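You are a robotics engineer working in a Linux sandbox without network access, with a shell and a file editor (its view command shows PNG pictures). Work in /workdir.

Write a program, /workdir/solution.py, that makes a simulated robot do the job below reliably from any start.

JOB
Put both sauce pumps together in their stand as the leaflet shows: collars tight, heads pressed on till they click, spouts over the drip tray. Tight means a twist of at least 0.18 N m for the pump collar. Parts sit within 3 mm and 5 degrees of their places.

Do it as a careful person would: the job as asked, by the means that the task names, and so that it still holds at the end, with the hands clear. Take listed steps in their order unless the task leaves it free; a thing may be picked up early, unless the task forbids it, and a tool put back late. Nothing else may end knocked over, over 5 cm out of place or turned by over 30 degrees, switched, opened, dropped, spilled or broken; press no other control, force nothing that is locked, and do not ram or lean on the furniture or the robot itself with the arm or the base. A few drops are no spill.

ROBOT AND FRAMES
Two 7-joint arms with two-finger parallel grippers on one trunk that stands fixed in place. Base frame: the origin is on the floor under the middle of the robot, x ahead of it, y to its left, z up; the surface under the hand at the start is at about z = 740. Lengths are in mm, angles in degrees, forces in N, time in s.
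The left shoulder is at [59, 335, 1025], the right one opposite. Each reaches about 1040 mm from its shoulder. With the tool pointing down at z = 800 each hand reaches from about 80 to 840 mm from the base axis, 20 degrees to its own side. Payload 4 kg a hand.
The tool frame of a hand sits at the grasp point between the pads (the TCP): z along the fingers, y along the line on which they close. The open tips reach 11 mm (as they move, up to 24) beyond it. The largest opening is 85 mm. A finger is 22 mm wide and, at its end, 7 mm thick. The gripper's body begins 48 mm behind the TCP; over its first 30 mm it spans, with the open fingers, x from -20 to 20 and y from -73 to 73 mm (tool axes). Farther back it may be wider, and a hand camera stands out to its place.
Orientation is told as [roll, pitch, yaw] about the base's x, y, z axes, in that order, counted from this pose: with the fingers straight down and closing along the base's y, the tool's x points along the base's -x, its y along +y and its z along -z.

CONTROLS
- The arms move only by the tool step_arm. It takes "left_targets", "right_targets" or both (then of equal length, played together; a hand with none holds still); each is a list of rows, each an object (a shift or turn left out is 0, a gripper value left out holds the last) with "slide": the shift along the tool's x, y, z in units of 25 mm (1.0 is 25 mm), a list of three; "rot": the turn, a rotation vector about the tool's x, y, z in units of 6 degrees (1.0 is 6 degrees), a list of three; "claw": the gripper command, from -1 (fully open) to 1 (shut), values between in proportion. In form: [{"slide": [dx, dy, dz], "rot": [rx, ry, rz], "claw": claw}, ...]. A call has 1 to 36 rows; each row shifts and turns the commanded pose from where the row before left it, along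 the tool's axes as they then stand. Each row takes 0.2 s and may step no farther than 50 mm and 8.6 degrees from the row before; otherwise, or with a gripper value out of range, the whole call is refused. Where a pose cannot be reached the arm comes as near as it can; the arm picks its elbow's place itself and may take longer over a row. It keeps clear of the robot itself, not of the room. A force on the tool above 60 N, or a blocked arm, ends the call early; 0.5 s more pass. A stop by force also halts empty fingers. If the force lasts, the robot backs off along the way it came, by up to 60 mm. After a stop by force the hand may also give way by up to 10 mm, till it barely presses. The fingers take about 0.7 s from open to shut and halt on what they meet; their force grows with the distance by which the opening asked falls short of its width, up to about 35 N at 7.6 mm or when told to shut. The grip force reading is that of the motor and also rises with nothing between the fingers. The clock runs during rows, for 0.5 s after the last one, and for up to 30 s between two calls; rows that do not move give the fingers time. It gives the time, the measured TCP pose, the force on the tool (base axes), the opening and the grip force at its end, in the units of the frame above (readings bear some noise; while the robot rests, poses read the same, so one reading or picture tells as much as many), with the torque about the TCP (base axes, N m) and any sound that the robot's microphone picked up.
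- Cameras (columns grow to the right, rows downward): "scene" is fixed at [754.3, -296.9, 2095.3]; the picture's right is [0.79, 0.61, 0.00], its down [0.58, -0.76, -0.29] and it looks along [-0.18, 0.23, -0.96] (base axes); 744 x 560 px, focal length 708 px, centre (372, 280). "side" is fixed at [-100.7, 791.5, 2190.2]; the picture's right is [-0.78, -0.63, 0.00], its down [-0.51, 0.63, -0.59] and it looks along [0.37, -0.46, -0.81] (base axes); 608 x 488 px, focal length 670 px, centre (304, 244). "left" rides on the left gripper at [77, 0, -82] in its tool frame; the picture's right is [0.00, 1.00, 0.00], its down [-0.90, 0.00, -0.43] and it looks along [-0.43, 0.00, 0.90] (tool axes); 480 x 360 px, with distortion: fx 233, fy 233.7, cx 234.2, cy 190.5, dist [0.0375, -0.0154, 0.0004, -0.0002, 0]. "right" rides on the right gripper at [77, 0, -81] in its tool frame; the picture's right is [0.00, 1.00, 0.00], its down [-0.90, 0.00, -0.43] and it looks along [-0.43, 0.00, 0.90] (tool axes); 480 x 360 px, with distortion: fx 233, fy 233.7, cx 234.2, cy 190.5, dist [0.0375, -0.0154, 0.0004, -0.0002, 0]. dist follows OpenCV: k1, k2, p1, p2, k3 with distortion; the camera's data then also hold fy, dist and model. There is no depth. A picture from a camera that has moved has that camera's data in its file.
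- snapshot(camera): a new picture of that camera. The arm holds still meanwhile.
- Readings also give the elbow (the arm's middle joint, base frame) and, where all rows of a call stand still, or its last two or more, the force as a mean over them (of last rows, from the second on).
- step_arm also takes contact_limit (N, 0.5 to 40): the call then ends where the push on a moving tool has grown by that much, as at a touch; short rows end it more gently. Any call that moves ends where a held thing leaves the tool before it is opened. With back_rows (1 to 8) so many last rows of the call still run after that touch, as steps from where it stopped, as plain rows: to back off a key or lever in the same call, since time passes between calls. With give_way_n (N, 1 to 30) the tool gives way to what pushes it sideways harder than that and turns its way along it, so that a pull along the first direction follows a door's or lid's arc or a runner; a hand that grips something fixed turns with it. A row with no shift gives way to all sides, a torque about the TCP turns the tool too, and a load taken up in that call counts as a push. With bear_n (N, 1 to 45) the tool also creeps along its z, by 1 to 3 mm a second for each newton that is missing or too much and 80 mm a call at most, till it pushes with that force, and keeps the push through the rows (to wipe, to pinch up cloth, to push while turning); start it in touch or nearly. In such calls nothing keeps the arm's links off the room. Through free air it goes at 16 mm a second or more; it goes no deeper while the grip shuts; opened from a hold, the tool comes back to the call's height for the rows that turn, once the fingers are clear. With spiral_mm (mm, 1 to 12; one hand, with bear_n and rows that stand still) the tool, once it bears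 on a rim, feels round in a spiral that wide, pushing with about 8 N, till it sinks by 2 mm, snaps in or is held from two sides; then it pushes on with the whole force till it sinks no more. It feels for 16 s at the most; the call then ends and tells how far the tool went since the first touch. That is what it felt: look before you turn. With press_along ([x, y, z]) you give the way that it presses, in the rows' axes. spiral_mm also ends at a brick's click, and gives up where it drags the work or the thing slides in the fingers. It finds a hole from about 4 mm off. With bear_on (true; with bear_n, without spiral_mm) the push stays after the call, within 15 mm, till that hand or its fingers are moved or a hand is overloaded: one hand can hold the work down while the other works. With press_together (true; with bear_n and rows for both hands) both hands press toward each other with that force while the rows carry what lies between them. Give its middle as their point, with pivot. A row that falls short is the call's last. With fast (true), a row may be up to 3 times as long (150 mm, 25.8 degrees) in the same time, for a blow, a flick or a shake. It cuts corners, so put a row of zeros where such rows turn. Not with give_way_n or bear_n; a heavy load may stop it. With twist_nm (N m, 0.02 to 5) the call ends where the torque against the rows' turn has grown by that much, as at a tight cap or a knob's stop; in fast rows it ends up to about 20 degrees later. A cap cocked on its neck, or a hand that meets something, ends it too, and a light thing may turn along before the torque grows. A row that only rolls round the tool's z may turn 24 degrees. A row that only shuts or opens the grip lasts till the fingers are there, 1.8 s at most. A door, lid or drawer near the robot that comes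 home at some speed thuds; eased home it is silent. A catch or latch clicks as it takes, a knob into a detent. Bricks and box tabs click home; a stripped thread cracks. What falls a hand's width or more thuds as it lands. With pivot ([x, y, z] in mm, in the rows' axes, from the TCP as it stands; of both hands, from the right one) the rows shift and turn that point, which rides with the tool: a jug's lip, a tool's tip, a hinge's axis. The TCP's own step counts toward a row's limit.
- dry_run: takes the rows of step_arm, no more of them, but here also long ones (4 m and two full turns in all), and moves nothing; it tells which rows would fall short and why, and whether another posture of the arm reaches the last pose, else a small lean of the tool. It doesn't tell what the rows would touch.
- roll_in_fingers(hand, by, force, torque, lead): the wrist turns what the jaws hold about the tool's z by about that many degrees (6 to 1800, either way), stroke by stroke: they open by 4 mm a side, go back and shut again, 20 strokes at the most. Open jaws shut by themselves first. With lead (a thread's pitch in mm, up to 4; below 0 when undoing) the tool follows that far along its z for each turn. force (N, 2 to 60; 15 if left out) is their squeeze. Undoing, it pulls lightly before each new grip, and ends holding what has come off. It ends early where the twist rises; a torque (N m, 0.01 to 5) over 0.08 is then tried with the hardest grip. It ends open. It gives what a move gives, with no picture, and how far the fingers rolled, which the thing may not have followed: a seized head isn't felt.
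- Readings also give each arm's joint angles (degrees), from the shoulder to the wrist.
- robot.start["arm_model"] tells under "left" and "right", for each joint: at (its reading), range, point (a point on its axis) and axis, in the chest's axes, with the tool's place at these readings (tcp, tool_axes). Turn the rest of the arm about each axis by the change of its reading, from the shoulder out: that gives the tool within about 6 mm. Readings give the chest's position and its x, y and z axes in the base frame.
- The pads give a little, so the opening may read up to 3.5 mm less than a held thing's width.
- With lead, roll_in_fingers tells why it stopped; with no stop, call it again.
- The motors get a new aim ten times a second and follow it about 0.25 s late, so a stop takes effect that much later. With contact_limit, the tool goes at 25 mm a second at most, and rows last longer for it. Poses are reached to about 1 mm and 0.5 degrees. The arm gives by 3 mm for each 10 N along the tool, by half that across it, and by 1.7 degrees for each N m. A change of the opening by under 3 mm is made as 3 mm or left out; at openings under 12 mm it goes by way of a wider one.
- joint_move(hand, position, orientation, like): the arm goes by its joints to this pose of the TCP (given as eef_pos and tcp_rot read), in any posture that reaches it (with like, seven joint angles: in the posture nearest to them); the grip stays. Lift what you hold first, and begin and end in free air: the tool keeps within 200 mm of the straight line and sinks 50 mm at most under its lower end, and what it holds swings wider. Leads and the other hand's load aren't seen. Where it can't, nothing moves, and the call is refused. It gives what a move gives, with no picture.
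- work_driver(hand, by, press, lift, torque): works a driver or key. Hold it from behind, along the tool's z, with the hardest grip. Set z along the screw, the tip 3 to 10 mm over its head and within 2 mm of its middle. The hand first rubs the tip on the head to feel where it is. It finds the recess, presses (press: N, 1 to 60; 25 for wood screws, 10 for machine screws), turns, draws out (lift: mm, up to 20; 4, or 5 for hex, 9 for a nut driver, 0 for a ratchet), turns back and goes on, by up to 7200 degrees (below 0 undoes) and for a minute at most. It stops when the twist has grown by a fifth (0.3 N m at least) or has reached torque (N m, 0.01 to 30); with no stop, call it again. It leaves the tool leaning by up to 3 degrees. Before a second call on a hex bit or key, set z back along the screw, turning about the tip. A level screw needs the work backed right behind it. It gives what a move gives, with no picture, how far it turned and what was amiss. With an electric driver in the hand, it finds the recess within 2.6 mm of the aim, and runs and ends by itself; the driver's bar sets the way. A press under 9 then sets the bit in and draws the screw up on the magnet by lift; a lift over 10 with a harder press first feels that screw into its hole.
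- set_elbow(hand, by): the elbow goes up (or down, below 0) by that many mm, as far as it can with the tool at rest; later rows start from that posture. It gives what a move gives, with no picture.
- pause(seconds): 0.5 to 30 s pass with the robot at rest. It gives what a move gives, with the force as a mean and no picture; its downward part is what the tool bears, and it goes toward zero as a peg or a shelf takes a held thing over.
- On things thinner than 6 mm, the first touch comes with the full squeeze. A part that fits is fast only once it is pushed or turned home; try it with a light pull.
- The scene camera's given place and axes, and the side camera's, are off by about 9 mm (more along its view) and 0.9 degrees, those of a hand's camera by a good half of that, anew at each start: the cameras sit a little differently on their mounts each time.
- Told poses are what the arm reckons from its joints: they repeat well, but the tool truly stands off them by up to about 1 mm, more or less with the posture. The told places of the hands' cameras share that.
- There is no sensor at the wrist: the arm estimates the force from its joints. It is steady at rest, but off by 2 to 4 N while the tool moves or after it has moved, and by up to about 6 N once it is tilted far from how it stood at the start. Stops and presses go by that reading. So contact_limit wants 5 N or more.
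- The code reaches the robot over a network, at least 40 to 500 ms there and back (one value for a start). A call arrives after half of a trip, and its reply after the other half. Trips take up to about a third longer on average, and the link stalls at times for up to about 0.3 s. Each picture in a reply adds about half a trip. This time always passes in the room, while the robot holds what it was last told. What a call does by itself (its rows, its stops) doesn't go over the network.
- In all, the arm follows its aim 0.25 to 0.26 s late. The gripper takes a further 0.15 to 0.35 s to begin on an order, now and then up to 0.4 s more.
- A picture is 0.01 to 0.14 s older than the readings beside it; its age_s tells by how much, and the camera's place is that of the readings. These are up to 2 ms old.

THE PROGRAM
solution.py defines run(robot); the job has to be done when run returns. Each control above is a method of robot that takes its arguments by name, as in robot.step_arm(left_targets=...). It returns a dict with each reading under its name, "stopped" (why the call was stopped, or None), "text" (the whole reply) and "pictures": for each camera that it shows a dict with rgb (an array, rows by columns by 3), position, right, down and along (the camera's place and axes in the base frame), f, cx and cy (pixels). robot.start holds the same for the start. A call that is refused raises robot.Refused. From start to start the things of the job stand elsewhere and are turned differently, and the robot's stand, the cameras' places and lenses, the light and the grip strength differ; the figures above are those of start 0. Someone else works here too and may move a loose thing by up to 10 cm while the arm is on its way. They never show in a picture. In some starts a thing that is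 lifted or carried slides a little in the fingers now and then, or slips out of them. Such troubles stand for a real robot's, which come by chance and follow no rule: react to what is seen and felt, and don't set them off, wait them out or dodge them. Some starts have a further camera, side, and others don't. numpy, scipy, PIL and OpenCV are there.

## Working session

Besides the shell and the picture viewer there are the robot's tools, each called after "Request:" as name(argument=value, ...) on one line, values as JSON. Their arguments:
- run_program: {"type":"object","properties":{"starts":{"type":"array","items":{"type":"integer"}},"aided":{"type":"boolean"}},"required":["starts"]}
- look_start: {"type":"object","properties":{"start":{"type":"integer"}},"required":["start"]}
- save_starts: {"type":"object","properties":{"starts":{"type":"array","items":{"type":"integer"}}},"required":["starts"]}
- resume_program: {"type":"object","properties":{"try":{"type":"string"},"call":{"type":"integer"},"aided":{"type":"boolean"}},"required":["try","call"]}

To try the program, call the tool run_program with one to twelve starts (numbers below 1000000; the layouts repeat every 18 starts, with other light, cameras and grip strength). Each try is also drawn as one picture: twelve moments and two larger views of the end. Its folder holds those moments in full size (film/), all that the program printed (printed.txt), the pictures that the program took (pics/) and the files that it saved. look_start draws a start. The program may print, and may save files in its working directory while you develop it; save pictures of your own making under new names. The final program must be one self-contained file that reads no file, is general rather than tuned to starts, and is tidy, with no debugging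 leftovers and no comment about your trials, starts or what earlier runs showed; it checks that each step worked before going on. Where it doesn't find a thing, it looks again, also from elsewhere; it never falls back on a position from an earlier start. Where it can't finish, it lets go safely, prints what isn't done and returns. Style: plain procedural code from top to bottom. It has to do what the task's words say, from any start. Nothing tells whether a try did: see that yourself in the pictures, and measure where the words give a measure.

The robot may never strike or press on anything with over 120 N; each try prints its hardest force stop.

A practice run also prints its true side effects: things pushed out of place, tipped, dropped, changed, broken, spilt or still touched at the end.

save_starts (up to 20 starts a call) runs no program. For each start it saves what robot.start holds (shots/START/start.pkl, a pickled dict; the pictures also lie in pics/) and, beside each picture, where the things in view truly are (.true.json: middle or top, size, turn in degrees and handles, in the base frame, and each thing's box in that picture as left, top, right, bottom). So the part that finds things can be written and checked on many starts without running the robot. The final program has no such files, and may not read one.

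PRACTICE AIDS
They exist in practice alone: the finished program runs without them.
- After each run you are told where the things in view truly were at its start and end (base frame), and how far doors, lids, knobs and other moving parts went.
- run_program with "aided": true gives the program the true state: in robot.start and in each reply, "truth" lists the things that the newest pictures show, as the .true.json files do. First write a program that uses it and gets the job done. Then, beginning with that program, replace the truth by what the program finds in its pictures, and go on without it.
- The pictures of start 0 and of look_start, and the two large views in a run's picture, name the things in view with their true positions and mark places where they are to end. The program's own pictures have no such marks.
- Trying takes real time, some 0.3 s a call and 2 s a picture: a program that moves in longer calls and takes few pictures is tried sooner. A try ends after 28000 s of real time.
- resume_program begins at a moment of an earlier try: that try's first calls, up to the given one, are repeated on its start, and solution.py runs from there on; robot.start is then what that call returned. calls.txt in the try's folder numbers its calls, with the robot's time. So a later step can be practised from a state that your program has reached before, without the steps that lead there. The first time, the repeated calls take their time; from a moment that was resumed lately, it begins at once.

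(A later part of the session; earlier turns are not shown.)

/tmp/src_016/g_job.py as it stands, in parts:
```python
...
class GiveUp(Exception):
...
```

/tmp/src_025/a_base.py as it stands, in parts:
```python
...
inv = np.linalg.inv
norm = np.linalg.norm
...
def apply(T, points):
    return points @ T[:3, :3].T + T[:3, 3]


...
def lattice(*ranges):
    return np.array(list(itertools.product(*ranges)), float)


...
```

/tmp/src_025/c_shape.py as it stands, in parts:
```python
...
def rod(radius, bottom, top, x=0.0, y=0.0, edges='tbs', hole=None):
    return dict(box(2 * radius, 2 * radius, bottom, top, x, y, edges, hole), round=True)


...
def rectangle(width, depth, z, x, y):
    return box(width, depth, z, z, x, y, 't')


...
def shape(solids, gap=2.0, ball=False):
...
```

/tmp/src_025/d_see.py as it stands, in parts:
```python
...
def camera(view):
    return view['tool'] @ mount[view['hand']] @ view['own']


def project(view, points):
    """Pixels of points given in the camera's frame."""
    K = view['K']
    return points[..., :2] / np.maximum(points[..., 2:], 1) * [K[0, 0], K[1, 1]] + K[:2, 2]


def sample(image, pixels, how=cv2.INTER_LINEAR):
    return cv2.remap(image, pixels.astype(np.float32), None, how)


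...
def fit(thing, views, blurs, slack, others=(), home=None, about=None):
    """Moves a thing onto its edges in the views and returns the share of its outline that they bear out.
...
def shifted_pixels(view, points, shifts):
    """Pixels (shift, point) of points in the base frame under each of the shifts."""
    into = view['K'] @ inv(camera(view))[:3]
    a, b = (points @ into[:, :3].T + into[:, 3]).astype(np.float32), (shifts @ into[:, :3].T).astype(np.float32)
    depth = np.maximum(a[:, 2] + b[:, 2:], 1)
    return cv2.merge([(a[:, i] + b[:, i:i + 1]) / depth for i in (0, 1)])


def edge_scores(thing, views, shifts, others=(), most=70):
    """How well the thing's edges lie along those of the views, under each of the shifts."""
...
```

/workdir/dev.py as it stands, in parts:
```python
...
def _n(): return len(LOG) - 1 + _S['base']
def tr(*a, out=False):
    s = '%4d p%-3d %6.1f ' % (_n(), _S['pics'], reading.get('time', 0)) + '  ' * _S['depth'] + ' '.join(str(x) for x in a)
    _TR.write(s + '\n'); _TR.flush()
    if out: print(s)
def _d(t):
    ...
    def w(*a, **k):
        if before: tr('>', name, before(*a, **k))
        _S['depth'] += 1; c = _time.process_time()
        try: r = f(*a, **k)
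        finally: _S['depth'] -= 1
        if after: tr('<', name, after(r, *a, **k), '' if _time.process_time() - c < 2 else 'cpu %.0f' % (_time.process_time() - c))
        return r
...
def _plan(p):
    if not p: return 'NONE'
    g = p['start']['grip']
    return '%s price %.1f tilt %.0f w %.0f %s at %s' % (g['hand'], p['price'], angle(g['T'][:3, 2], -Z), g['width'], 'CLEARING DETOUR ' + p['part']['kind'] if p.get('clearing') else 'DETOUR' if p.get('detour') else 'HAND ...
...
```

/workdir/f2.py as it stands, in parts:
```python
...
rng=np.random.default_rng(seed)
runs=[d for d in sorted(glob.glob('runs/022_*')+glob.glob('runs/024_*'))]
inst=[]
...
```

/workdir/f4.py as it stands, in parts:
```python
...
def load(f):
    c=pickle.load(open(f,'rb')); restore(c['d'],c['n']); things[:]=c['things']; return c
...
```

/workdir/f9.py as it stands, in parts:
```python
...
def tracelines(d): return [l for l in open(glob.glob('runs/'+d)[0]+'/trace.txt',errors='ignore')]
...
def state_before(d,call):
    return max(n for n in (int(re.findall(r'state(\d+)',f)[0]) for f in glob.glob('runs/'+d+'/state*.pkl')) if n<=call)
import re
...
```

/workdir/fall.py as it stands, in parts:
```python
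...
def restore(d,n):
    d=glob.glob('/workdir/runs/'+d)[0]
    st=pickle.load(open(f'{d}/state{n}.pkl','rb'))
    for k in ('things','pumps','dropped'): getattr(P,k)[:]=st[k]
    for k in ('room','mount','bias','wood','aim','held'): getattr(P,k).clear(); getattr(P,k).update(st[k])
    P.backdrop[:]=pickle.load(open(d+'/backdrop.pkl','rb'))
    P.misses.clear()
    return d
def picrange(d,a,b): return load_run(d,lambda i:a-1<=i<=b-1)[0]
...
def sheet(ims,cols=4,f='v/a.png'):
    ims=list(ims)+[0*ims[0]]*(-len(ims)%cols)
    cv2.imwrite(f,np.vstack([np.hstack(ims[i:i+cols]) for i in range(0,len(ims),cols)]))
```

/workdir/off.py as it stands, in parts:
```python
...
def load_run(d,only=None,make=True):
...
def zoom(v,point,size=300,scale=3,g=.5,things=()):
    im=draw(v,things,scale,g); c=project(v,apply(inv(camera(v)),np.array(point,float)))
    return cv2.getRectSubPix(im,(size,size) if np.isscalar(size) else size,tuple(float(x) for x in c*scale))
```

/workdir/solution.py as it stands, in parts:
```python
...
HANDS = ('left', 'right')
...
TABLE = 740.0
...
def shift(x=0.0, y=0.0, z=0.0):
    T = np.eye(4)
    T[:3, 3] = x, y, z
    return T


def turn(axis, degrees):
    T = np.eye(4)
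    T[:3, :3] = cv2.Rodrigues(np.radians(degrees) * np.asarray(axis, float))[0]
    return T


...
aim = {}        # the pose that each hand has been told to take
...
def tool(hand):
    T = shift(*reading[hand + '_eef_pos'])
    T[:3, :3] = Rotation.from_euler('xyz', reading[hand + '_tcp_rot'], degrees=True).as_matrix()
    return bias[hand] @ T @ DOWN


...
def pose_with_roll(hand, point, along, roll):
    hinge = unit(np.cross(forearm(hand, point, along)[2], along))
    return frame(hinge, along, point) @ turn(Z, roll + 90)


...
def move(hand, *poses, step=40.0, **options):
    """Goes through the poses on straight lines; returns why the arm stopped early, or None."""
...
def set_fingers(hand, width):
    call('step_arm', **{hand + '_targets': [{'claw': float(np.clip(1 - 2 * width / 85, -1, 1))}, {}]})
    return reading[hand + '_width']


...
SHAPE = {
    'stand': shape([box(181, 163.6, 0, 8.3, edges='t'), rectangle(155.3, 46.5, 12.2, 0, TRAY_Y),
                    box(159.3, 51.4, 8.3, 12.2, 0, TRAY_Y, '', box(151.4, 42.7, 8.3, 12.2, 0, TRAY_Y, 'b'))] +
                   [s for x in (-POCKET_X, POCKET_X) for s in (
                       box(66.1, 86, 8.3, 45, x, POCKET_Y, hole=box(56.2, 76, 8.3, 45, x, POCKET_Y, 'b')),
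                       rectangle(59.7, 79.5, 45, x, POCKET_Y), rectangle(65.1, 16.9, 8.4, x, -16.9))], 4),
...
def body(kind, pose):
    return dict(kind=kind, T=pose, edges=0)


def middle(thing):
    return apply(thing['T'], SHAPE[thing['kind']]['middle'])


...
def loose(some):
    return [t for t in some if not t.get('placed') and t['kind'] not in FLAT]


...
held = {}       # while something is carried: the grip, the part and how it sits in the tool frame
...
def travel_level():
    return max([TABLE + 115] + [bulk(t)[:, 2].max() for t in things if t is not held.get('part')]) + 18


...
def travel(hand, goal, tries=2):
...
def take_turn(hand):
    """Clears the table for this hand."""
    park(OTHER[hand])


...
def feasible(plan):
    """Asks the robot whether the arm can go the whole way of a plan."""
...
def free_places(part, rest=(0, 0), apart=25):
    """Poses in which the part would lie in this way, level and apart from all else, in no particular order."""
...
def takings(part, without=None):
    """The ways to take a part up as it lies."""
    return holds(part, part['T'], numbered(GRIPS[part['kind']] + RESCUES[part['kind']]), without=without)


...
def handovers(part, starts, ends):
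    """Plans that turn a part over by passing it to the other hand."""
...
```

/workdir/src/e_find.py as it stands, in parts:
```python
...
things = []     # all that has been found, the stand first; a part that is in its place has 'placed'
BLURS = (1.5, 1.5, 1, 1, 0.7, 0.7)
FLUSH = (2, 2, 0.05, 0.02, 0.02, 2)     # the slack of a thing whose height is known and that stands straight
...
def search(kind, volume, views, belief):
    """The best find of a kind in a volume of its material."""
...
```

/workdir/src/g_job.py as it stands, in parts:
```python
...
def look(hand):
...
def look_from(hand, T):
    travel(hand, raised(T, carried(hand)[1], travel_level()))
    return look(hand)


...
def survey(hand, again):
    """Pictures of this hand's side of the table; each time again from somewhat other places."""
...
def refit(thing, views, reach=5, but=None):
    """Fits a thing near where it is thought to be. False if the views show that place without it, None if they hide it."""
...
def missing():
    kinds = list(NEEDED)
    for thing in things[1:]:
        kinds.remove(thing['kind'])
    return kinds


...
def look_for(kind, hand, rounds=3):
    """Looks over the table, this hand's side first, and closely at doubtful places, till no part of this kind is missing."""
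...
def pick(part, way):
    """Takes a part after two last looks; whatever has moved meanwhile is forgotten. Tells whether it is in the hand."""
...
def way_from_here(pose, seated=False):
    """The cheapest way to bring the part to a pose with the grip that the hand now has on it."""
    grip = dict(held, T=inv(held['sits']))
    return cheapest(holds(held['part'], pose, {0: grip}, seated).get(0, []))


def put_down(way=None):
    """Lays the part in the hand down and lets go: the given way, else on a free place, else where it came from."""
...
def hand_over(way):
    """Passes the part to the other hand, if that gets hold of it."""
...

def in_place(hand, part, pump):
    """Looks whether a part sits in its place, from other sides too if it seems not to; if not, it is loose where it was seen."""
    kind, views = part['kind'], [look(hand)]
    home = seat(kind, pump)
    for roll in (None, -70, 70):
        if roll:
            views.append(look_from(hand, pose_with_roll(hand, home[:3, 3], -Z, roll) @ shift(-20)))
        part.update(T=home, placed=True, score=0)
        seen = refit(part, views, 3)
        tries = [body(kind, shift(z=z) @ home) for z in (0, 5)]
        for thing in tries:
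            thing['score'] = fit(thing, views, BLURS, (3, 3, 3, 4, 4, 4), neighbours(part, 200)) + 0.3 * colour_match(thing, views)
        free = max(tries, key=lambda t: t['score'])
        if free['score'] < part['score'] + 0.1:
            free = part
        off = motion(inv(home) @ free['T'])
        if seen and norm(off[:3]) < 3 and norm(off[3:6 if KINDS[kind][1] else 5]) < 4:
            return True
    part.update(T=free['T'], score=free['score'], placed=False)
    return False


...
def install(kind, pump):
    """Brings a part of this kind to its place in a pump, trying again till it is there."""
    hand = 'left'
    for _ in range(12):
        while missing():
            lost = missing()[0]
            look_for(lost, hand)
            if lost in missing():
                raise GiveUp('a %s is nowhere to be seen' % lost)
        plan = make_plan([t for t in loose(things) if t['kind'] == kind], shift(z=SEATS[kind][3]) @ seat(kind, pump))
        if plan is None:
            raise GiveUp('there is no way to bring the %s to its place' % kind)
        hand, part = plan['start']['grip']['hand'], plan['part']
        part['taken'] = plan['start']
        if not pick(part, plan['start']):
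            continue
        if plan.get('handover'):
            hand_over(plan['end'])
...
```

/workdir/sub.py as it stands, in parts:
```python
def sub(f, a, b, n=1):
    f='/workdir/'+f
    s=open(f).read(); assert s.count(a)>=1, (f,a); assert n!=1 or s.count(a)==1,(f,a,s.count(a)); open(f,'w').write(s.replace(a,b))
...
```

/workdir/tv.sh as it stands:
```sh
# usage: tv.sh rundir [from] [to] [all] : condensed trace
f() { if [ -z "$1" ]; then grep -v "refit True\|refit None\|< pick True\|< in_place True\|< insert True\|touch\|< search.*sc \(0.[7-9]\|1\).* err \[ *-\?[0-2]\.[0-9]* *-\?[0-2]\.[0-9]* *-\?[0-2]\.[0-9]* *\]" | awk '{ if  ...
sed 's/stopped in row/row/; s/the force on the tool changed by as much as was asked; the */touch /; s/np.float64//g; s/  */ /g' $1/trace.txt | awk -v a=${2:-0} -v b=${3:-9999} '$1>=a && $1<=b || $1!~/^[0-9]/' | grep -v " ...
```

```bash
cd /workdir && python - <<'EOF'
from sub import *
G='src/g_job.py'
sub(G,"""    for _ in range(12):
        while missing():
            lost = missing()[0]
            look_for(lost, hand)
            if lost in missing():
                raise GiveUp('a %s is nowhere to be seen' % lost)
""","""    for _ in range(16):
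        if missing():
            lost = missing()[0]
            look_for(lost, hand)
            if lost in missing():
                raise GiveUp('a %s is nowhere to be seen' % lost)
            continue
""")
EOF
cat > exp1.py <<'EOF'

def assemble():
    for kind in ('collar', 'tray', 'chocolate jar', 'collar'):
        part = [t for t in loose(things) if t['kind'] == kind and t['T'][2, 2] > 0.9 and not t.get('done')][0]
        top = SHAPE[kind]['bulk'][:, 2].max()
        side = any(t.get('done') and t['kind'] == kind for t in things)
        part['T'] = part['T'] @ shift(z=top) @ turn(X, 180)
        plans = sorted(handovers(part, takings(part), None), key=lambda p: p['price'])
        plan = next((p for p in plans if feasible(p)), None)
        tr('plan', kind, _plan(plan), out=True)
        if not plan: continue
        part['taken'] = plan['start']
        if not pick(part, plan['start']): return
        hand_over(plan['end'])
        if side:
            ways = [way_from_here(pose) for pose in itertools.islice(free_places(part), 60)]
            hand = held['hand']; travel(hand, min(ways, key=lambda w: w['price'])['loaded'])
            move(hand, shift(z=-50) @ aim[hand] @ turn(Y, 50)); set_fingers(hand, 85); p = middle(body(kind, tool(hand) @ held['sits'])); held.clear()
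            part['T'] = shift(*p[:2], TABLE)
        else:
            put_down()
        part['done'] = True
        place = middle(part); hand = 'left' if place[1] > 0 else 'right'
        take_turn(hand); set_fingers(hand, 85)
        over = np.r_[np.clip(place[:2], (330, -380), (660, 380)), travel_level() + 25]
        for roll in (-100, 0, 100):
            look_from(hand, pose_with_roll(hand, over, -Z, roll) @ shift(-20))
        move(hand, pose_with_roll(hand, place + 50 * Z, -Z, 100)); look(hand); move(hand, shift(z=100) @ aim[hand])
        pickle.dump({k: globals()[k] for k in _STATE if k != 'backdrop'}, open('state%d.pkl' % _n(), 'wb'))
        tr('seen', _d(part), out=True)
    for hand in HANDS: survey(hand, 0)
    pickle.dump([{k: v[k] for k in ('hand', 'K', 'own', 'tool', 'paints', 'lines', 'rgb', 'fingers')} for v in backdrop], open('backdrop.pkl', 'wb'))
EOF
mv force.json force_late.json; cat src/*.py dev.py exp1.py > solution.py && python -m py_compile solution.py
```

```text
(no output)
```

Request:
run_program(starts=[8,3], aided=true)

```text
start 8: the program ran to its end; ended at 546 s after 240 calls; force stops 0; side effects: none; picture: runs/026_start8/film.png
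truly, at the start (base frame, mm): pump stand middle [472.0, -53.0, 762.0], turned -143.0 degrees; strawberry jar middle [555.0, 250.0, 789.0], turned -90.0 degrees; jar lid middle [555.0, 145.0, 762.0], turned -90.0 degrees; pump barrel middle [311.0, 178.0, 796.0], turned -7.0 degrees; valve ball middle [451.0, 338.0, 747.0], turned -82.0 degrees; pump plunger middle [481.0, 240.0, 801.0], turned -156.0 degrees; chocolate jar middle [592.0, -343.0, 789.0], turned 37.0 degrees; jar lid middle [555.0, -245.0, 762.0], turned -90.0 degrees; pump barrel middle [461.0, -416.0, 786.0], turned -24.0 degrees; valve ball middle [401.0, -291.0, 757.0], turned 179.0 degrees; pump plunger middle [421.0, -361.0, 801.0], turned 72.0 degrees; drip tray middle [301.0, -348.0, 759.0], turned 26.0 degrees; pump collar middle [417.0, 113.0, 763.0], turned 141.0 degrees; pump head middle [394.0, 227.0, 763.0], turned -61.0 degrees; pump collar middle [380.0, -230.0, 763.0], turned -90.0 degrees; pump head middle [577.0, -441.0, 753.0], turned 118.0 degrees
truly, at the end (base frame, mm): pump stand middle [402.0, -60.0, 762.0], turned -146.0 degrees; strawberry jar middle [555.0, 250.0, 789.0], turned -90.0 degrees; jar lid middle [555.0, 145.0, 762.0], turned -90.0 degrees; pump barrel middle [311.0, 178.0, 796.0], turned -7.0 degrees; valve ball middle [451.0, 338.0, 747.0], turned -82.0 degrees; pump plunger middle [481.0, 240.0, 801.0], turned -156.0 degrees; chocolate jar middle [660.0, 181.0, 779.0], turned -100.0 degrees; jar lid middle [555.0, -245.0, 762.0], turned -90.0 degrees; pump barrel middle [461.0, -416.0, 786.0], turned -24.0 degrees; valve ball middle [401.0, -291.0, 757.0], turned 180.0 degrees; pump plunger middle [421.0, -361.0, 801.0], turned 72.0 degrees; drip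 tray middle [659.0, -61.0, 749.0], turned -60.0 degrees; pump collar middle [578.0, 46.0, 753.0], turned -78.0 degrees; pump head middle [394.0, 227.0, 763.0], turned -61.0 degrees; pump collar middle [661.0, 60.0, 753.0], turned 172.0 degrees; pump head middle [577.0, -441.0, 753.0], turned 118.0 degrees
  58 p23   146.5 plan collar right price 3.2 tilt 180 w 42 HANDOVER at [ 379.9 -230.   763.3]
  95 p31   229.1 seen collar [660.   60.  753.3] yaw 155 tilt 0.0 sc 0.64 | err [-1.   0.   0.3] tyaw 172.0 ttilt 180
  97 p31   234.8 plan tray right price 7.2 tilt 180 w 41 HANDOVER at [ 300.7 -348.3  758.5]
 131 p39   314.2 seen tray [660.  -60.  749.5] yaw 120 tilt 0.0 sc 0.82 | err [1.  0.  0.5] tyaw -60.0 ttilt 180
 132 p39   314.2 plan chocolate jar right price 2.0 tilt 180 w 54 HANDOVER at [ 591.7 -343.1  794.3]
 169 p47   391.5 seen chocolate jar [660. 180. 779.] yaw 80 tilt 0.0 sc 0.39 | err [-1. -1.  0.] tyaw -100.0 ttilt 180
 171 p47   396.8 plan collar right price 2.0 tilt 180 w 42 HANDOVER at [417.  112.9 763.3]
 206 p54   483.0 seen collar [584.   48.6 753.3] yaw 0 tilt 0.0 sc 0.71 | err [6.  2.6 0.3] tyaw -78.0 ttilt 180
Both pumps are put together.
 | real 247 cpu 34 calls 241

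start 3: the program ran to its end; ended at 519 s after 240 calls; force stops 0; side effects: none; picture: runs/026_start3/film.png
truly, at the start (base frame, mm): pump stand middle [473.0, 5.0, 762.0], turned 157.0 degrees; strawberry jar middle [589.0, 292.0, 789.0], turned -124.0 degrees; jar lid middle [602.0, 198.0, 762.0], turned -91.0 degrees; pump barrel middle [503.0, 315.0, 796.0], turned -91.0 degrees; valve ball middle [525.0, 154.0, 757.0], turned 88.0 degrees; pump plunger middle [502.0, 250.0, 801.0], turned -91.0 degrees; chocolate jar middle [625.0, -366.0, 786.0], turned 159.0 degrees; jar lid middle [571.0, -185.0, 762.0], turned -98.0 degrees; pump barrel middle [438.0, -374.0, 786.0], turned 21.0 degrees; valve ball middle [529.0, -401.0, 747.0], turned -139.0 degrees; pump plunger middle [583.0, -259.0, 801.0], turned 154.0 degrees; drip tray middle [357.0, -350.0, 759.0], turned 94.0 degrees; pump collar middle [389.0, 187.0, 763.0], turned -165.0 degrees; pump head middle [407.0, 276.0, 763.0], turned -73.0 degrees; pump collar middle [429.0, -178.0, 763.0], turned -89.0 degrees; pump head middle [430.0, -274.0, 763.0], turned 1.0 degrees
truly, at the end (base frame, mm): 
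  59 p23   136.8 plan collar right price 2.3 tilt 180 w 42 HANDOVER at [ 429.  -177.1  763.3]
  97 p31   221.5 seen collar [620.  -60.  753.3] yaw 145 tilt 0.0 sc 0.58
  98 p31   221.5 plan tray right price 4.2 tilt 150 w 41 HANDOVER at [ 357.1 -349.2  758.9]
 134 p39   300.6 seen tray [660.   60.  749.5] yaw 140 tilt 0.0 sc 0.74
 136 p39   306.5 plan chocolate jar right price 1.9 tilt 165 w 74 HANDOVER at [ 624.4 -365.8  791.4]
 170 p47   380.1 seen chocolate jar [340. 100. 779.] yaw 60 tilt 0.0 sc 0.41
 171 p47   380.1 plan collar left price 2.7 tilt 180 w 42 HANDOVER at [388.1 187.4 763.3]
 206 p54   458.7 seen collar [375.6 -89.4 753.3] yaw 0 tilt 0.0 sc 0.73
Both pumps are put together.
 | real 234 cpu 31 calls 241
```

```bash
cd /workdir && python - <<'EOF'
import pickle
for d in ('runs/026_start8','runs/026_start3'):
    L=pickle.load(open(d+'/log.pkl','rb')); last=None; p=0; emp=[]
    for i,(n,k,r) in enumerate(L):
        if n=='snapshot':
            p+=1
            if not r.get('truth'): emp.append(p)
        for t in r.get('truth',[]) if n in('snapshot','start') else []:
            if t['name']=='pump stand' and t['centre']!=last:
                last=t['centre']; print(d,i,p,last,t['yaw'])
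    print('empty',emp)
EOF
grep -a "!" runs/026_start8/trace.txt | cut -c1-220
```

```text
runs/026_start8 0 0 [472.0, -53.0, 762.0] -143.0
runs/026_start8 205 54 [402.0, -60.0, 762.0] -146.0
empty []
runs/026_start3 0 0 [473.0, 5.0, 762.0] 157.0
empty [28, 29, 30, 31, 32, 33, 34, 35, 36, 37, 38, 39, 40, 41, 42, 43, 44, 45, 46, 47, 48, 49, 50, 51, 52, 53, 54, 55, 56, 57, 58, 59, 60, 61, 62, 63, 64, 65, 66, 67, 68]
   1 p0      0.0 ! set_elbow right {'by': np.float64(28.07280929156923)} None [] [494.3, -386.1, 1031.1] F [-0.3, 1.2, 1.3] w 85.3
  12 p4     33.0   ! set_elbow left {'by': np.float64(18.011552765005717)} None [] [491.2, -50.4, 930.5] F [1.7, 0.8, 1.2] w 85.3
  20 p7     54.7   ! set_elbow right {'by': np.float64(15.093459415146299)} None [] [456.7, -70.6, 899.3] F [-0.7, 1.2, 0.2] w 85.3
  23 p8     61.0   ! set_elbow right {'by': np.float64(40.279392844790436)} None [] [489.2, -70.7, 929.7] F [-0.3, 1.2, 0.9] w 85.3
  33 p12    82.7 ! set_elbow right {'by': np.float64(40.58487895394319)} None [] [580.3, -259.3, 935.3] F [-0.2, 1.0, 0.1] w 85.3
  72 p26   174.7   ! set_elbow left {'by': np.float64(21.80713392775374)} None [] [519.4, 180.0, 1067.8] F [-0.4, 2.4, 0.2] w 55.1
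  79 p26   199.3   ! set_elbow left {'by': np.float64(23.087171469211626)} None [] [655.6, 61.0, 903.1] F [-0.4, 1.6, -0.6] w 40.8
  82 p27   202.5   ! step_arm left {'contact_limit': 6} stopped in row 4 (left hand): the force on the tool changed by as much as was asked; the c [] [657.2, 62.4, 769.2] F [-1.1, 1.0, 1.7] w 40.8
  87 p27   214.4 ! set_elbow left {'by': np.float64(30.223662003286336)} None [] [655.1, 40.7, 898.4] F [1.1, 0.7, 1.5] w 85.3
 118 p35   282.8   ! step_arm left {'contact_limit': 6} stopped in row 4 (left hand): the force on the tool changed by as much as was asked; the c [] [658.1, -58.0, 767.8] F [0.3, 0.9, 1.1] w 40.8
 142 p41   332.9   ! set_elbow right {'by': np.float64(19.677930023687395)} None [] [539.7, 60.3, 1049.6] F [2.0, -2.3, 2.3] w 54.1
 152 p42   360.8   ! set_elbow left {'by': np.float64(27.566929241723756)} None [] [658.2, 180.4, 948.2] F [-0.6, 0.3, 1.5] w 54.1
 155 p43   364.2   ! step_arm left {'contact_limit': 6} stopped in row 4 (left hand): the force on the tool changed by as much as was asked; the c [] [658.7, 181.8, 816.0] F [-0.5, 1.5, 0.2] w 54.1
 160 p43   375.5 ! set_elbow left {'by': np.float64(34.66395517048318)} None [] [658.3, 160.2, 897.9] F [0.9, 0.7, 0.7] w 85.3
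 165 p45   386.7 ! set_elbow left {'by': np.float64(19.72129624200329)} None [] [668.5, 197.7, 898.4] F [-0.2, 0.0, -0.6] w 85.3
 182 p49   420.1   ! set_elbow right {'by': np.float64(45.556534915930115)} None [] [539.1, 60.1, 1050.3] F [1.3, -1.1, 1.9] w 41.6
 197 p50   467.3 ! set_elbow left {'by': np.float64(23.742545724149977)} None [] [577.4, 29.5, 898.8] F [-0.5, 0.5, -2.6] w 85.3
 202 p52   478.2 ! set_elbow left {'by': np.float64(20.232032781248336)} None [] [596.7, 63.5, 898.4] F [-1.1, 1.2, -1.3] w 85.3
 215 p57   500.9 ! set_elbow left {'by': np.float64(37.97160845602275)} None [] [580.3, 259.4, 935.1] F [0.4, 0.3, 1.1] w 85.3
 230 p63   526.7 ! set_elbow right {'by': np.float64(14.194951619956782)} None [] [564.0, -320.0, 933.1] F [-1.7, 3.2, 0.2] w 85.3
```

View /workdir/runs/026_start3/film.png

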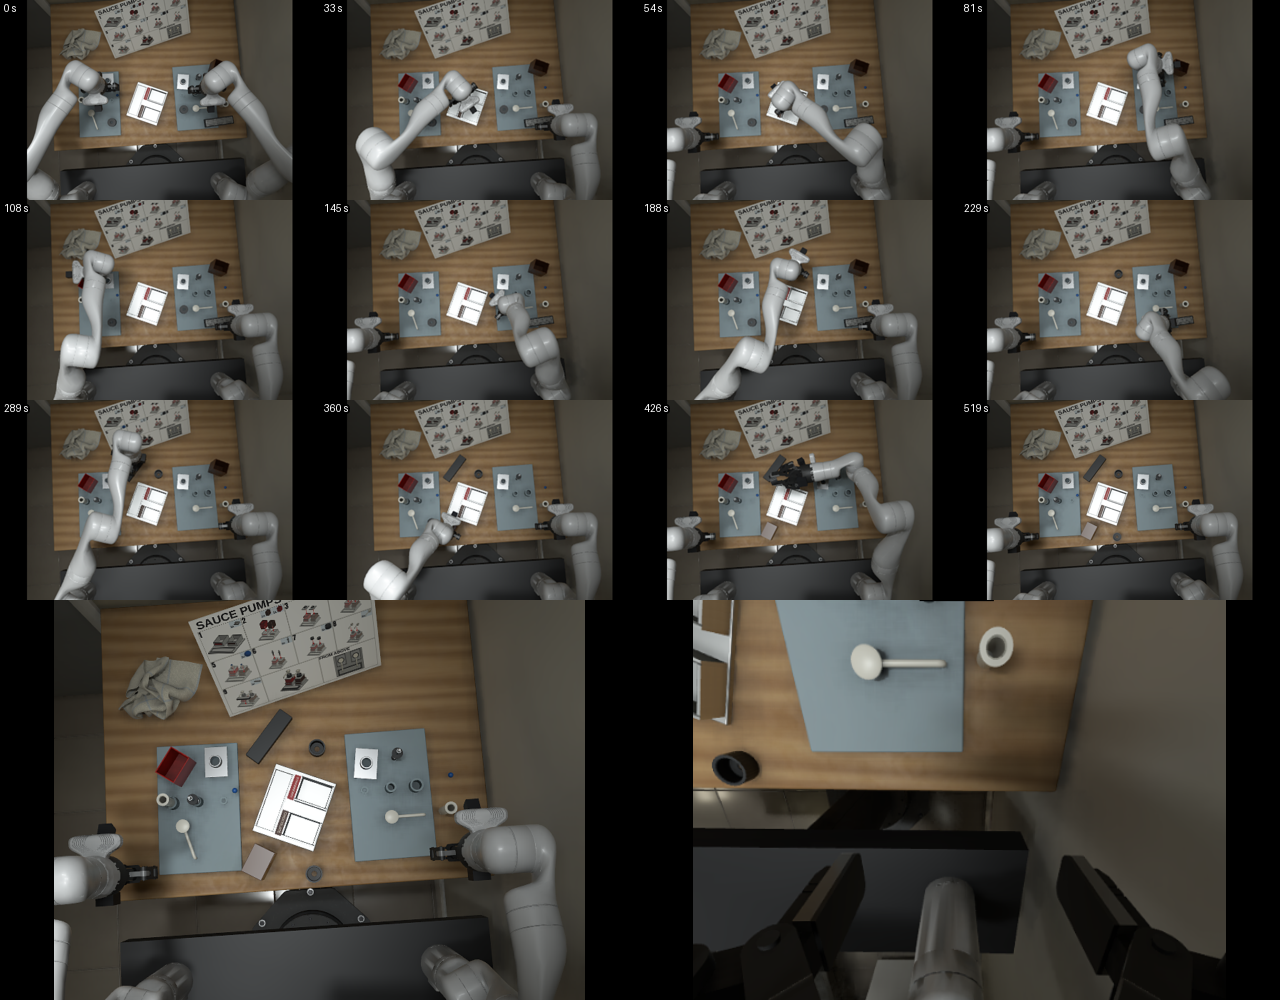

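```bash
cd /workdir && cat > f13.py <<'EOF'
from f9 import *
d=restore('026_start8',206); V=picrange(d,51,54)
for v in V: print([t['centre'] for t in v['truth'] if 'stand' in t['name']], v['tool'][:3,3])
L=pickle.load(open(d+'/log.pkl','rb'))
for i in range(199,207): print(i,L[i][0],L[i][2].get('left_eef_pos'),L[i][2].get('left_contact_force'),L[i][2].get('stopped'))
ims=[cv2.resize(gam(v['rgb'][:,:,::-1],.6),(320,240)) for v in V]
for a,pt in ((28,(660,60,753)),(36,(660,-60,749)),(44,(660,180,790))):
    W=picrange(d,a,a+3); ims+=[zoom(v,pt,(320,240),2 if a==28 else 1.2) for v in W]
sheet(ims,4)
EOF
rm -f v/a.png; python f13.py
```

```text
[[472.0, -53.0, 762.0]] [577.18  29.61 898.68]
[[472.0, -53.0, 762.0]] [566.88  57.51 898.58]
[[472.0, -53.0, 762.0]] [596.48  63.61 898.28]
[[402.0, -60.0, 762.0]] [583.68  48.41 803.28]
199 step_arm [567.1, 57.4, 898.7] [1.5, -1.0, -1.8] None
200 snapshot None None None
201 step_arm [597.2, 64.1, 898.1] [-1.3, 1.2, -1.2] None
202 set_elbow [596.7, 63.5, 898.4] [-1.1, 1.2, -1.3] None
203 snapshot None None None
204 step_arm [583.9, 48.3, 803.4] [1.0, 0.0, -1.0] None
205 snapshot None None None
206 step_arm [583.8, 48.5, 903.7] [-0.3, 0.0, 0.0] None
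```

View /workdir/v/a.png

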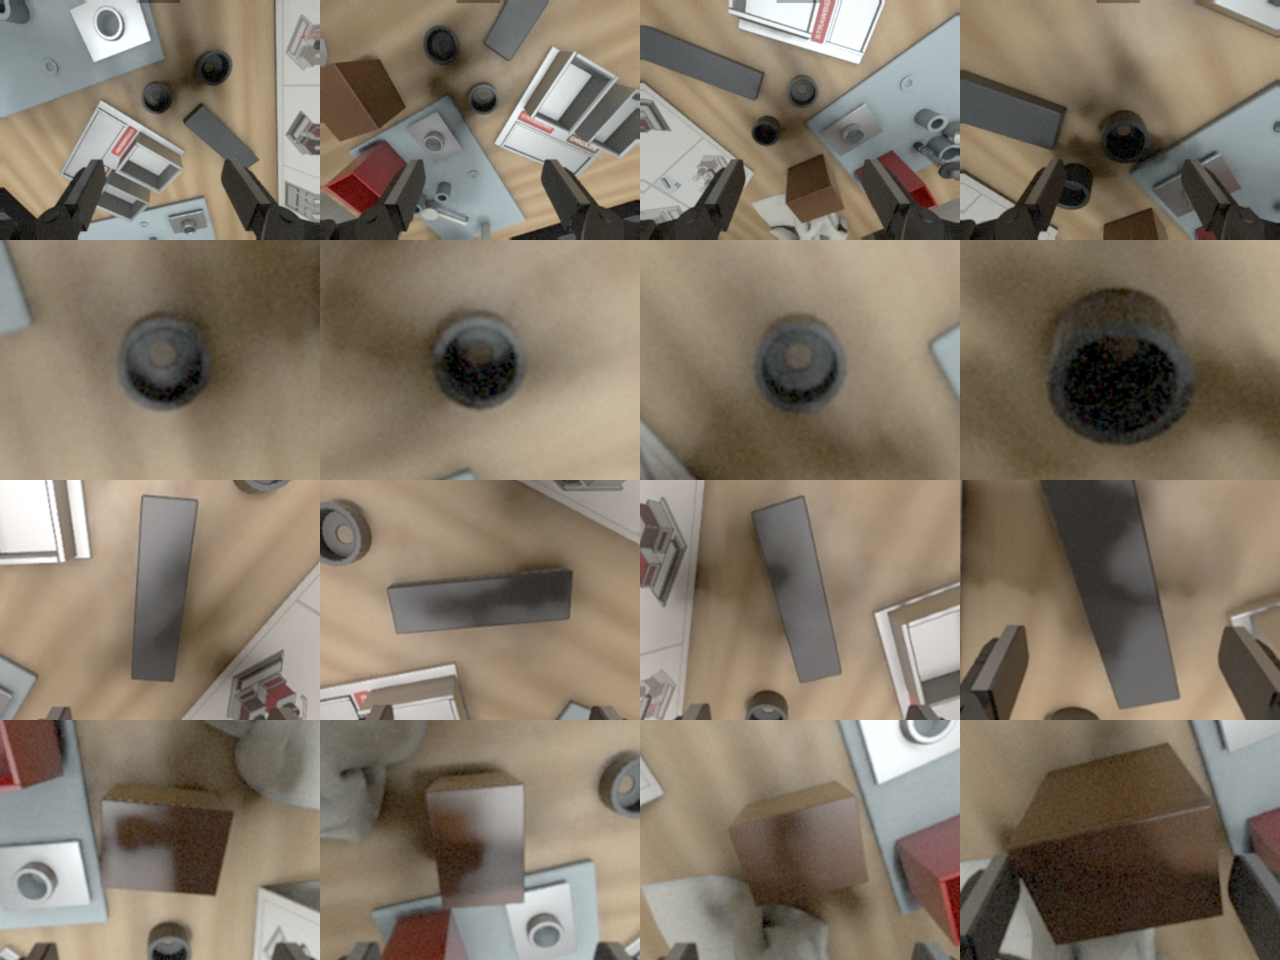

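```bash
cd /workdir && cat > f14.py <<'EOF'
from f9 import *
def rectified(v,T,z,w=170,h=60,s=4):
    g=np.stack(np.meshgrid((np.arange(w*s)+.5)/s-w/2,(np.arange(h*s)+.5)/s-h/2),-1); pts=np.dstack([g,np.full(g.shape[:2],z)])
    return sample(gam(v['rgb'][:,:,::-1],.5),project(v,apply(inv(camera(v))@T,pts)),cv2.INTER_CUBIC)
ims=[]
for d,n,ps in (('026_start8',206,(32,33)),('026_start3',206,(32,33))):
    d=restore(d,n)
    for v in picrange(d,*ps):
        q=[t for t in v['truth'] or [] if t['name']=='drip tray'] or [dict(centre=[357,-350,759],yaw=94)]
        t=body('tray',shift(*q[0]['centre'])@turn(Z,q[0]['yaw'])@shift(z=-9.5)); print(fit(t,[v],BLURS,FLUSH))
        ims.append(rectified(v,t['T'],17))
d=restore('026_start8',206)
row=[]
for v in picrange(d,28,31):
    t=body('collar',shift(661,60,740)); fit(t,[v],BLURS,FLUSH); row.append(rectified(v,t['T'],26.6,60,60))
ims+=[np.hstack(row[:3])[:,:680],np.hstack(row[1:])[:,40:]]
sheet(ims,2)
EOF
rm -f v/a.png; python f14.py
```

```text
0.6043509090403387
0.598811856407993
0.439050765331322
0.4197177635761588
```

View /workdir/v/a.png

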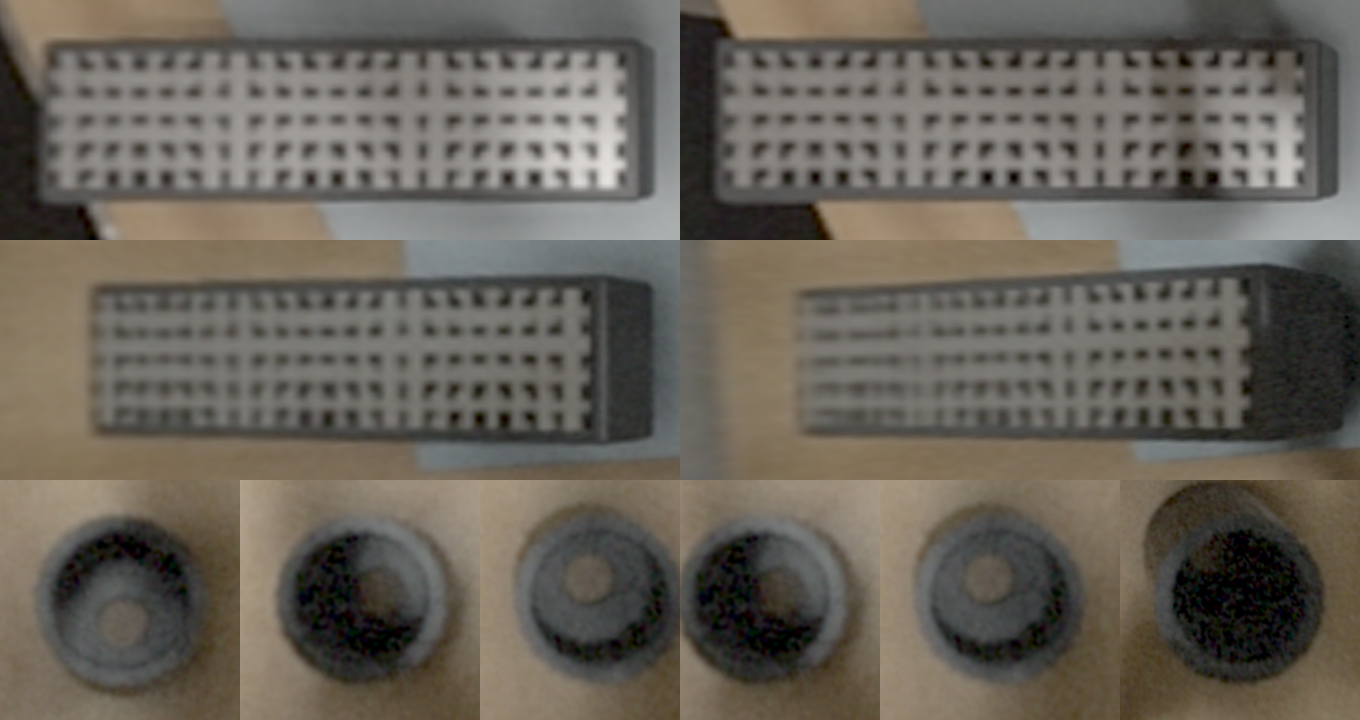

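```bash
cd /workdir && cat > f15.py <<'EOF'
from f9 import *
SHAPE['jar top']=shape([rectangle(48.7,69.5,78,0,0)])
SHAPE['collar top']=shape([rod(7,26.6,26.6,edges='t')],1.5)
SHAPE['collar under']=shape([rod(17,26.6,26.6,edges='t')],1.5)
SHAPE['tray top']=shape([rectangle(120,d,17,0,0) for d in (4,12,19)])
def marks(t,V):
    k=t['kind'].split()[-1]; out=[]
    for m in [n for n in SHAPE if n.startswith(k+' ')]:
        b=body(m,t['T']); s=fit(b,V,(0.7,),FLUSH); e=edge_scores(b,V,np.zeros((1,3)))[0]
        out.append('%.2f/%.2f'%(s,e))
    if k=='tray':
        pts=apply(t['T'],lattice(range(-60,61,3),range(-12,13,3),[17])); out.append('d%.2f'%np.mean([sample(norm(v['lines'],axis=2),shifted_pixels(v,pts,np.zeros((1,3)))).mean() for v in V]))
    return ' '.join(out)
def test(d,p0,p1,kind,c,yaw):
    V=picrange(d,p0,p1); t=body(kind,shift(*c)@turn(Z,yaw)@shift(*-np.array(MID[kind],float)))
    fit(t,V,BLURS,(2,2,1,3,3,2)); return marks(t,V)
if len(sys.argv)>1:
  for d,L in (('026_start8',[(28,'collar',(661,60,753),0),(36,'tray',(659,-61,749.5),120),(44,'chocolate jar',(660,181,779),80),(51,'collar',(578,46,753),0)]),('026_start3',[(28,'collar',(620,-60,753),0),(36,'tray',(660,60,749.5),140),(44,'chocolate jar',(340,100,779),60)])):
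    d=restore(d,206)
    for p,k,c,y in L: print('FLIPPED',k,[test(d,q,q,k,c,y) for q in range(p,p+4)])
else:
  R={}
  for d in sorted(glob.glob('runs/022_*')+glob.glob('runs/024_*')):
    n=min(int(re.findall(r'state(\d+)',f)[0]) for f in glob.glob(d+'/state*.pkl')); full=restore(d[5:],n)
    Ls=tracelines(d[5:]); want=[]
    for i,l in enumerate(Ls):
        if '< pick True' in l or '< in_place True' in l:
            for l2 in Ls[i-1:i-4:-1]:
                m=re.search(r' p(\d+) .*< refit True ([a-z ]+) \[(.*?)\] yaw (\S+) tilt (\S+)',l2)
                if m:
                    if m[2].split()[-1] in ('jar','collar','tray') and float(m[5])<5 and not (m[2]=='collar' and 'in_place' in l): want.append((int(m[1]),m[2],[float(x) for x in m[3].split()],float(m[4]),'pick' in l))
                    break
    ps={p-j for p,*_,pk in want for j in range(1+pk)}
    allV=dict(zip(sorted(ps),load_run(full,lambda i:i+1 in ps)[0]))
    for p,k,c,y,pk in want:
        V=[allV[p-j] for j in range(1+pk)]; t=body(k,shift(*c)@turn(Z,y)@shift(*-np.array(MID[k],float)))
        R.setdefault((k,pk),[]).append(marks(t,V))
  for k,v in R.items(): print(k,len(v),sorted(v)[:6])
EOF
python f15.py 1 & python f15.py; wait
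```

```text
FLIPPED collar ['0.16/0.17 0.53/0.34', '0.09/0.00 0.63/0.40', '0.04/-0.03 0.63/0.41', '0.05/0.00 0.39/0.29']
FLIPPED tray ['0.04/0.06 d0.20', '0.09/0.13 d0.30', '0.06/0.06 d0.15', '0.02/0.01 d0.14']
FLIPPED chocolate jar ['0.12/0.22', '0.12/0.24', '0.05/0.07', '0.05/0.04']
FLIPPED collar ['0.03/-0.02 0.42/0.28', '0.03/0.01 0.66/0.42', '0.03/0.01 0.72/0.43', '0.09/0.06 0.37/0.28']
FLIPPED collar ['0.18/0.16 0.24/0.30', '0.04/-0.03 0.74/0.45', '0.04/0.02 0.66/0.41', '0.11/0.02 0.49/0.36']
FLIPPED tray ['0.03/-0.05 d0.16', '0.03/-0.05 d0.19', '0.07/0.05 d0.13', '0.07/0.05 d0.16']
FLIPPED chocolate jar ['0.08/0.18', '0.03/0.13', '0.11/0.28', '0.06/0.14']
('strawberry jar', False) 18 ['0.29/0.49', '0.33/0.55', '0.35/0.56', '0.38/0.51', '0.38/0.54', '0.38/0.55']
('chocolate jar', True) 12 ['0.36/0.59', '0.36/0.66', '0.39/0.56', '0.43/0.54', '0.43/0.61', '0.44/0.53']
('chocolate jar', False) 17 ['0.30/0.60', '0.31/0.52', '0.32/0.49', '0.32/0.53', '0.37/0.49', '0.38/0.57']
('collar', True) 25 ['0.50/0.30 0.03/-0.00', '0.51/0.37 0.06/0.22', '0.53/0.34 0.05/0.00', '0.57/0.37 0.09/-0.02', '0.58/0.35 0.02/0.02', '0.61/0.36 0.04/-0.01']
('tray', False) 12 ['0.12/0.09 d0.40', '0.46/0.33 d0.52', '0.52/0.34 d0.50', '0.53/0.34 d0.52', '0.53/0.34 d0.56', '0.53/0.36 d0.58']
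('strawberry jar', True) 14 ['0.36/0.63', '0.39/0.60', '0.39/0.61', '0.40/0.59', '0.41/0.63', '0.42/0.62']
('tray', True) 16 ['0.16/0.09 d0.38', '0.20/0.11 d0.43', '0.21/0.10 d0.44', '0.21/0.12 d0.44', '0.21/0.14 d0.48', '0.23/0.12 d0.46']
```

```bash
cd /workdir && python - <<'EOF'
s=open('f15.py').read()
s=s.replace("SHAPE['tray top']=shape([rectangle(120,d,17,0,0) for d in (4,12,19)])","""del SHAPE['collar under']
SHAPE['tray top']=shape([rectangle(130,d,17,0,0) for d in (3,12,18,27)])
SHAPE['tray b']=shape([rectangle(144,34,17,0,0)])
SHAPE['tray c']=shape([rectangle(130,d,17,0,0) for d in (27,33)])""")
s=s.replace("s=fit(b,V,(0.7,),FLUSH); e=edge_scores(b,V,np.zeros((1,3)))[0]","s=fit(b,V,(0.7,),FLUSH); e=fit(body(m,t['T']),V,(1,0.7),FLUSH)")
s=s.replace("for k,v in R.items(): print(k,len(v),sorted(v)[:6])","for k,v in R.items(): print(k,len(v),np.array([[float(x) for x in re.findall(r'\\d\\.\\d+',q)] for q in v]).min(0))")
open('f15.py','w').write(s)
EOF
python f15.py 1 & python f15.py; wait
```

```text
FLIPPED collar ['0.16/0.26', '0.09/0.10', '0.04/0.04', '0.05/0.05']
FLIPPED tray ['0.03/0.03 0.16/0.24 0.03/0.05 d0.20', '0.09/0.09 0.18/0.19 0.09/0.10 d0.30', '0.06/0.06 0.21/0.29 0.06/0.08 d0.15', '0.02/0.02 0.03/0.09 0.02/0.02 d0.14']
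FLIPPED chocolate jar ['0.12/0.18', '0.12/0.31', '0.05/0.09', '0.05/0.06']
FLIPPED collar ['0.03/0.03', '0.03/0.10', '0.03/0.04', '0.09/0.07']
FLIPPED collar ['0.18/0.32', '0.04/0.06', '0.04/0.05', '0.11/0.11']
FLIPPED tray ['0.03/0.03 0.09/0.14 0.03/0.05 d0.16', '0.02/0.02 0.17/0.24 0.04/0.08 d0.19', '0.06/0.07 0.05/0.05 0.04/0.04 d0.13', '0.06/0.06 0.09/0.20 0.04/0.07 d0.16']
FLIPPED chocolate jar ['0.08/0.14', '0.03/0.05', '0.11/0.22', '0.06/0.23']
('strawberry jar', False) 18 [0.29 0.38]
('chocolate jar', True) 12 [0.36 0.38]
('chocolate jar', False) 17 [0.3 0.3]
('collar', True) 25 [0.5  0.51]
('tray', False) 12 [0.13 0.15 0.11 0.31 0.17 0.2  0.4 ]
('strawberry jar', True) 14 [0.36 0.39]
('tray', True) 16 [0.18 0.18 0.31 0.32 0.2  0.19 0.38]
```

```bash
cd /workdir && cat > f16.py <<'EOF'
from f9 import *
R={}; rng=np.random.default_rng(0); Fl=[]
for d in sorted(glob.glob('runs/022_*'))[int(sys.argv[1])::2]:
    Ls=tracelines(d[5:]); jobs=[]; n=None
    for i,l in enumerate(Ls):
        w=l.split()
        if '== install' in l: n=int(w[0]); kind=' '.join(w[5:])
        if '> insert' in l: jobs.append((n,kind,int(w[1][1:])+1))
    for n,kind,p in jobs:
        full=restore(d[5:],n); v=picrange(full,p,p)[0]
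        st=things[0]; c=[t for t in loose(things) if t['kind']==kind]
        ih=[h for h in pickle.load(open(full+'/inhand.pkl','rb')) if h[0]==p]
        if not ih: continue
        c[0]['T']=v['tool']@ih[0][4]
        s=dict(st); r=refit(s,[v],2,but=st); R.setdefault(kind.split()[-1],[]).append(round(s.get('score',-1),2))
        a=rng.choice([0,90,180,270,45,200]); D=st['T']@turn(Z,a)@shift(rng.uniform(15,60))@turn(Z,-a)@inv(st['T'])
        for t in things:
            if t.get('placed'): t['T']=D@t['T']
        s=dict(st); r=refit(s,[v],2,but=st); Fl.append(round(s.get('score',-1),2))
for k,v in R.items(): print(k,*sorted(v)[:5])
print('moved',*sorted(Fl)[-12:])
EOF
python f16.py 0 > /tmp/o0 & python f16.py 1 > /tmp/o1; wait; cat /tmp/o0 /tmp/o1
```

```text
jar 0.91 0.92 0.93 0.94 0.94
lid 0.88 0.9 0.9 0.92 0.93
barrel 0.84 0.95 0.95 0.96 0.97
ball 0.84 0.88 0.89 0.92 0.93
plunger 0.85 0.92 0.93 0.95 0.96
collar 0.89 0.9 0.92 0.95 0.95
head 0.83 0.86 0.88 0.89 0.92
tray 0.81 0.86 0.87 0.89 0.9
moved 0.49 0.49 0.5 0.5 0.5 0.51 0.54 0.54 0.58 0.61 0.65 0.66
jar 0.86 0.88 0.9 0.91 0.92
lid 0.82 0.85 0.86 0.87 0.9
barrel 0.87 0.9 0.9 0.92 0.93
ball 0.82 0.85 0.9 0.91 0.93
plunger 0.85 0.88 0.89 0.92 0.96
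collar 0.86 0.91 0.92 0.92 0.93
head 0.82 0.85 0.92 0.94 0.95
tray 0.83 0.87
moved 0.45 0.46 0.46 0.48 0.48 0.48 0.48 0.5 0.52 0.52 0.52 0.62
```

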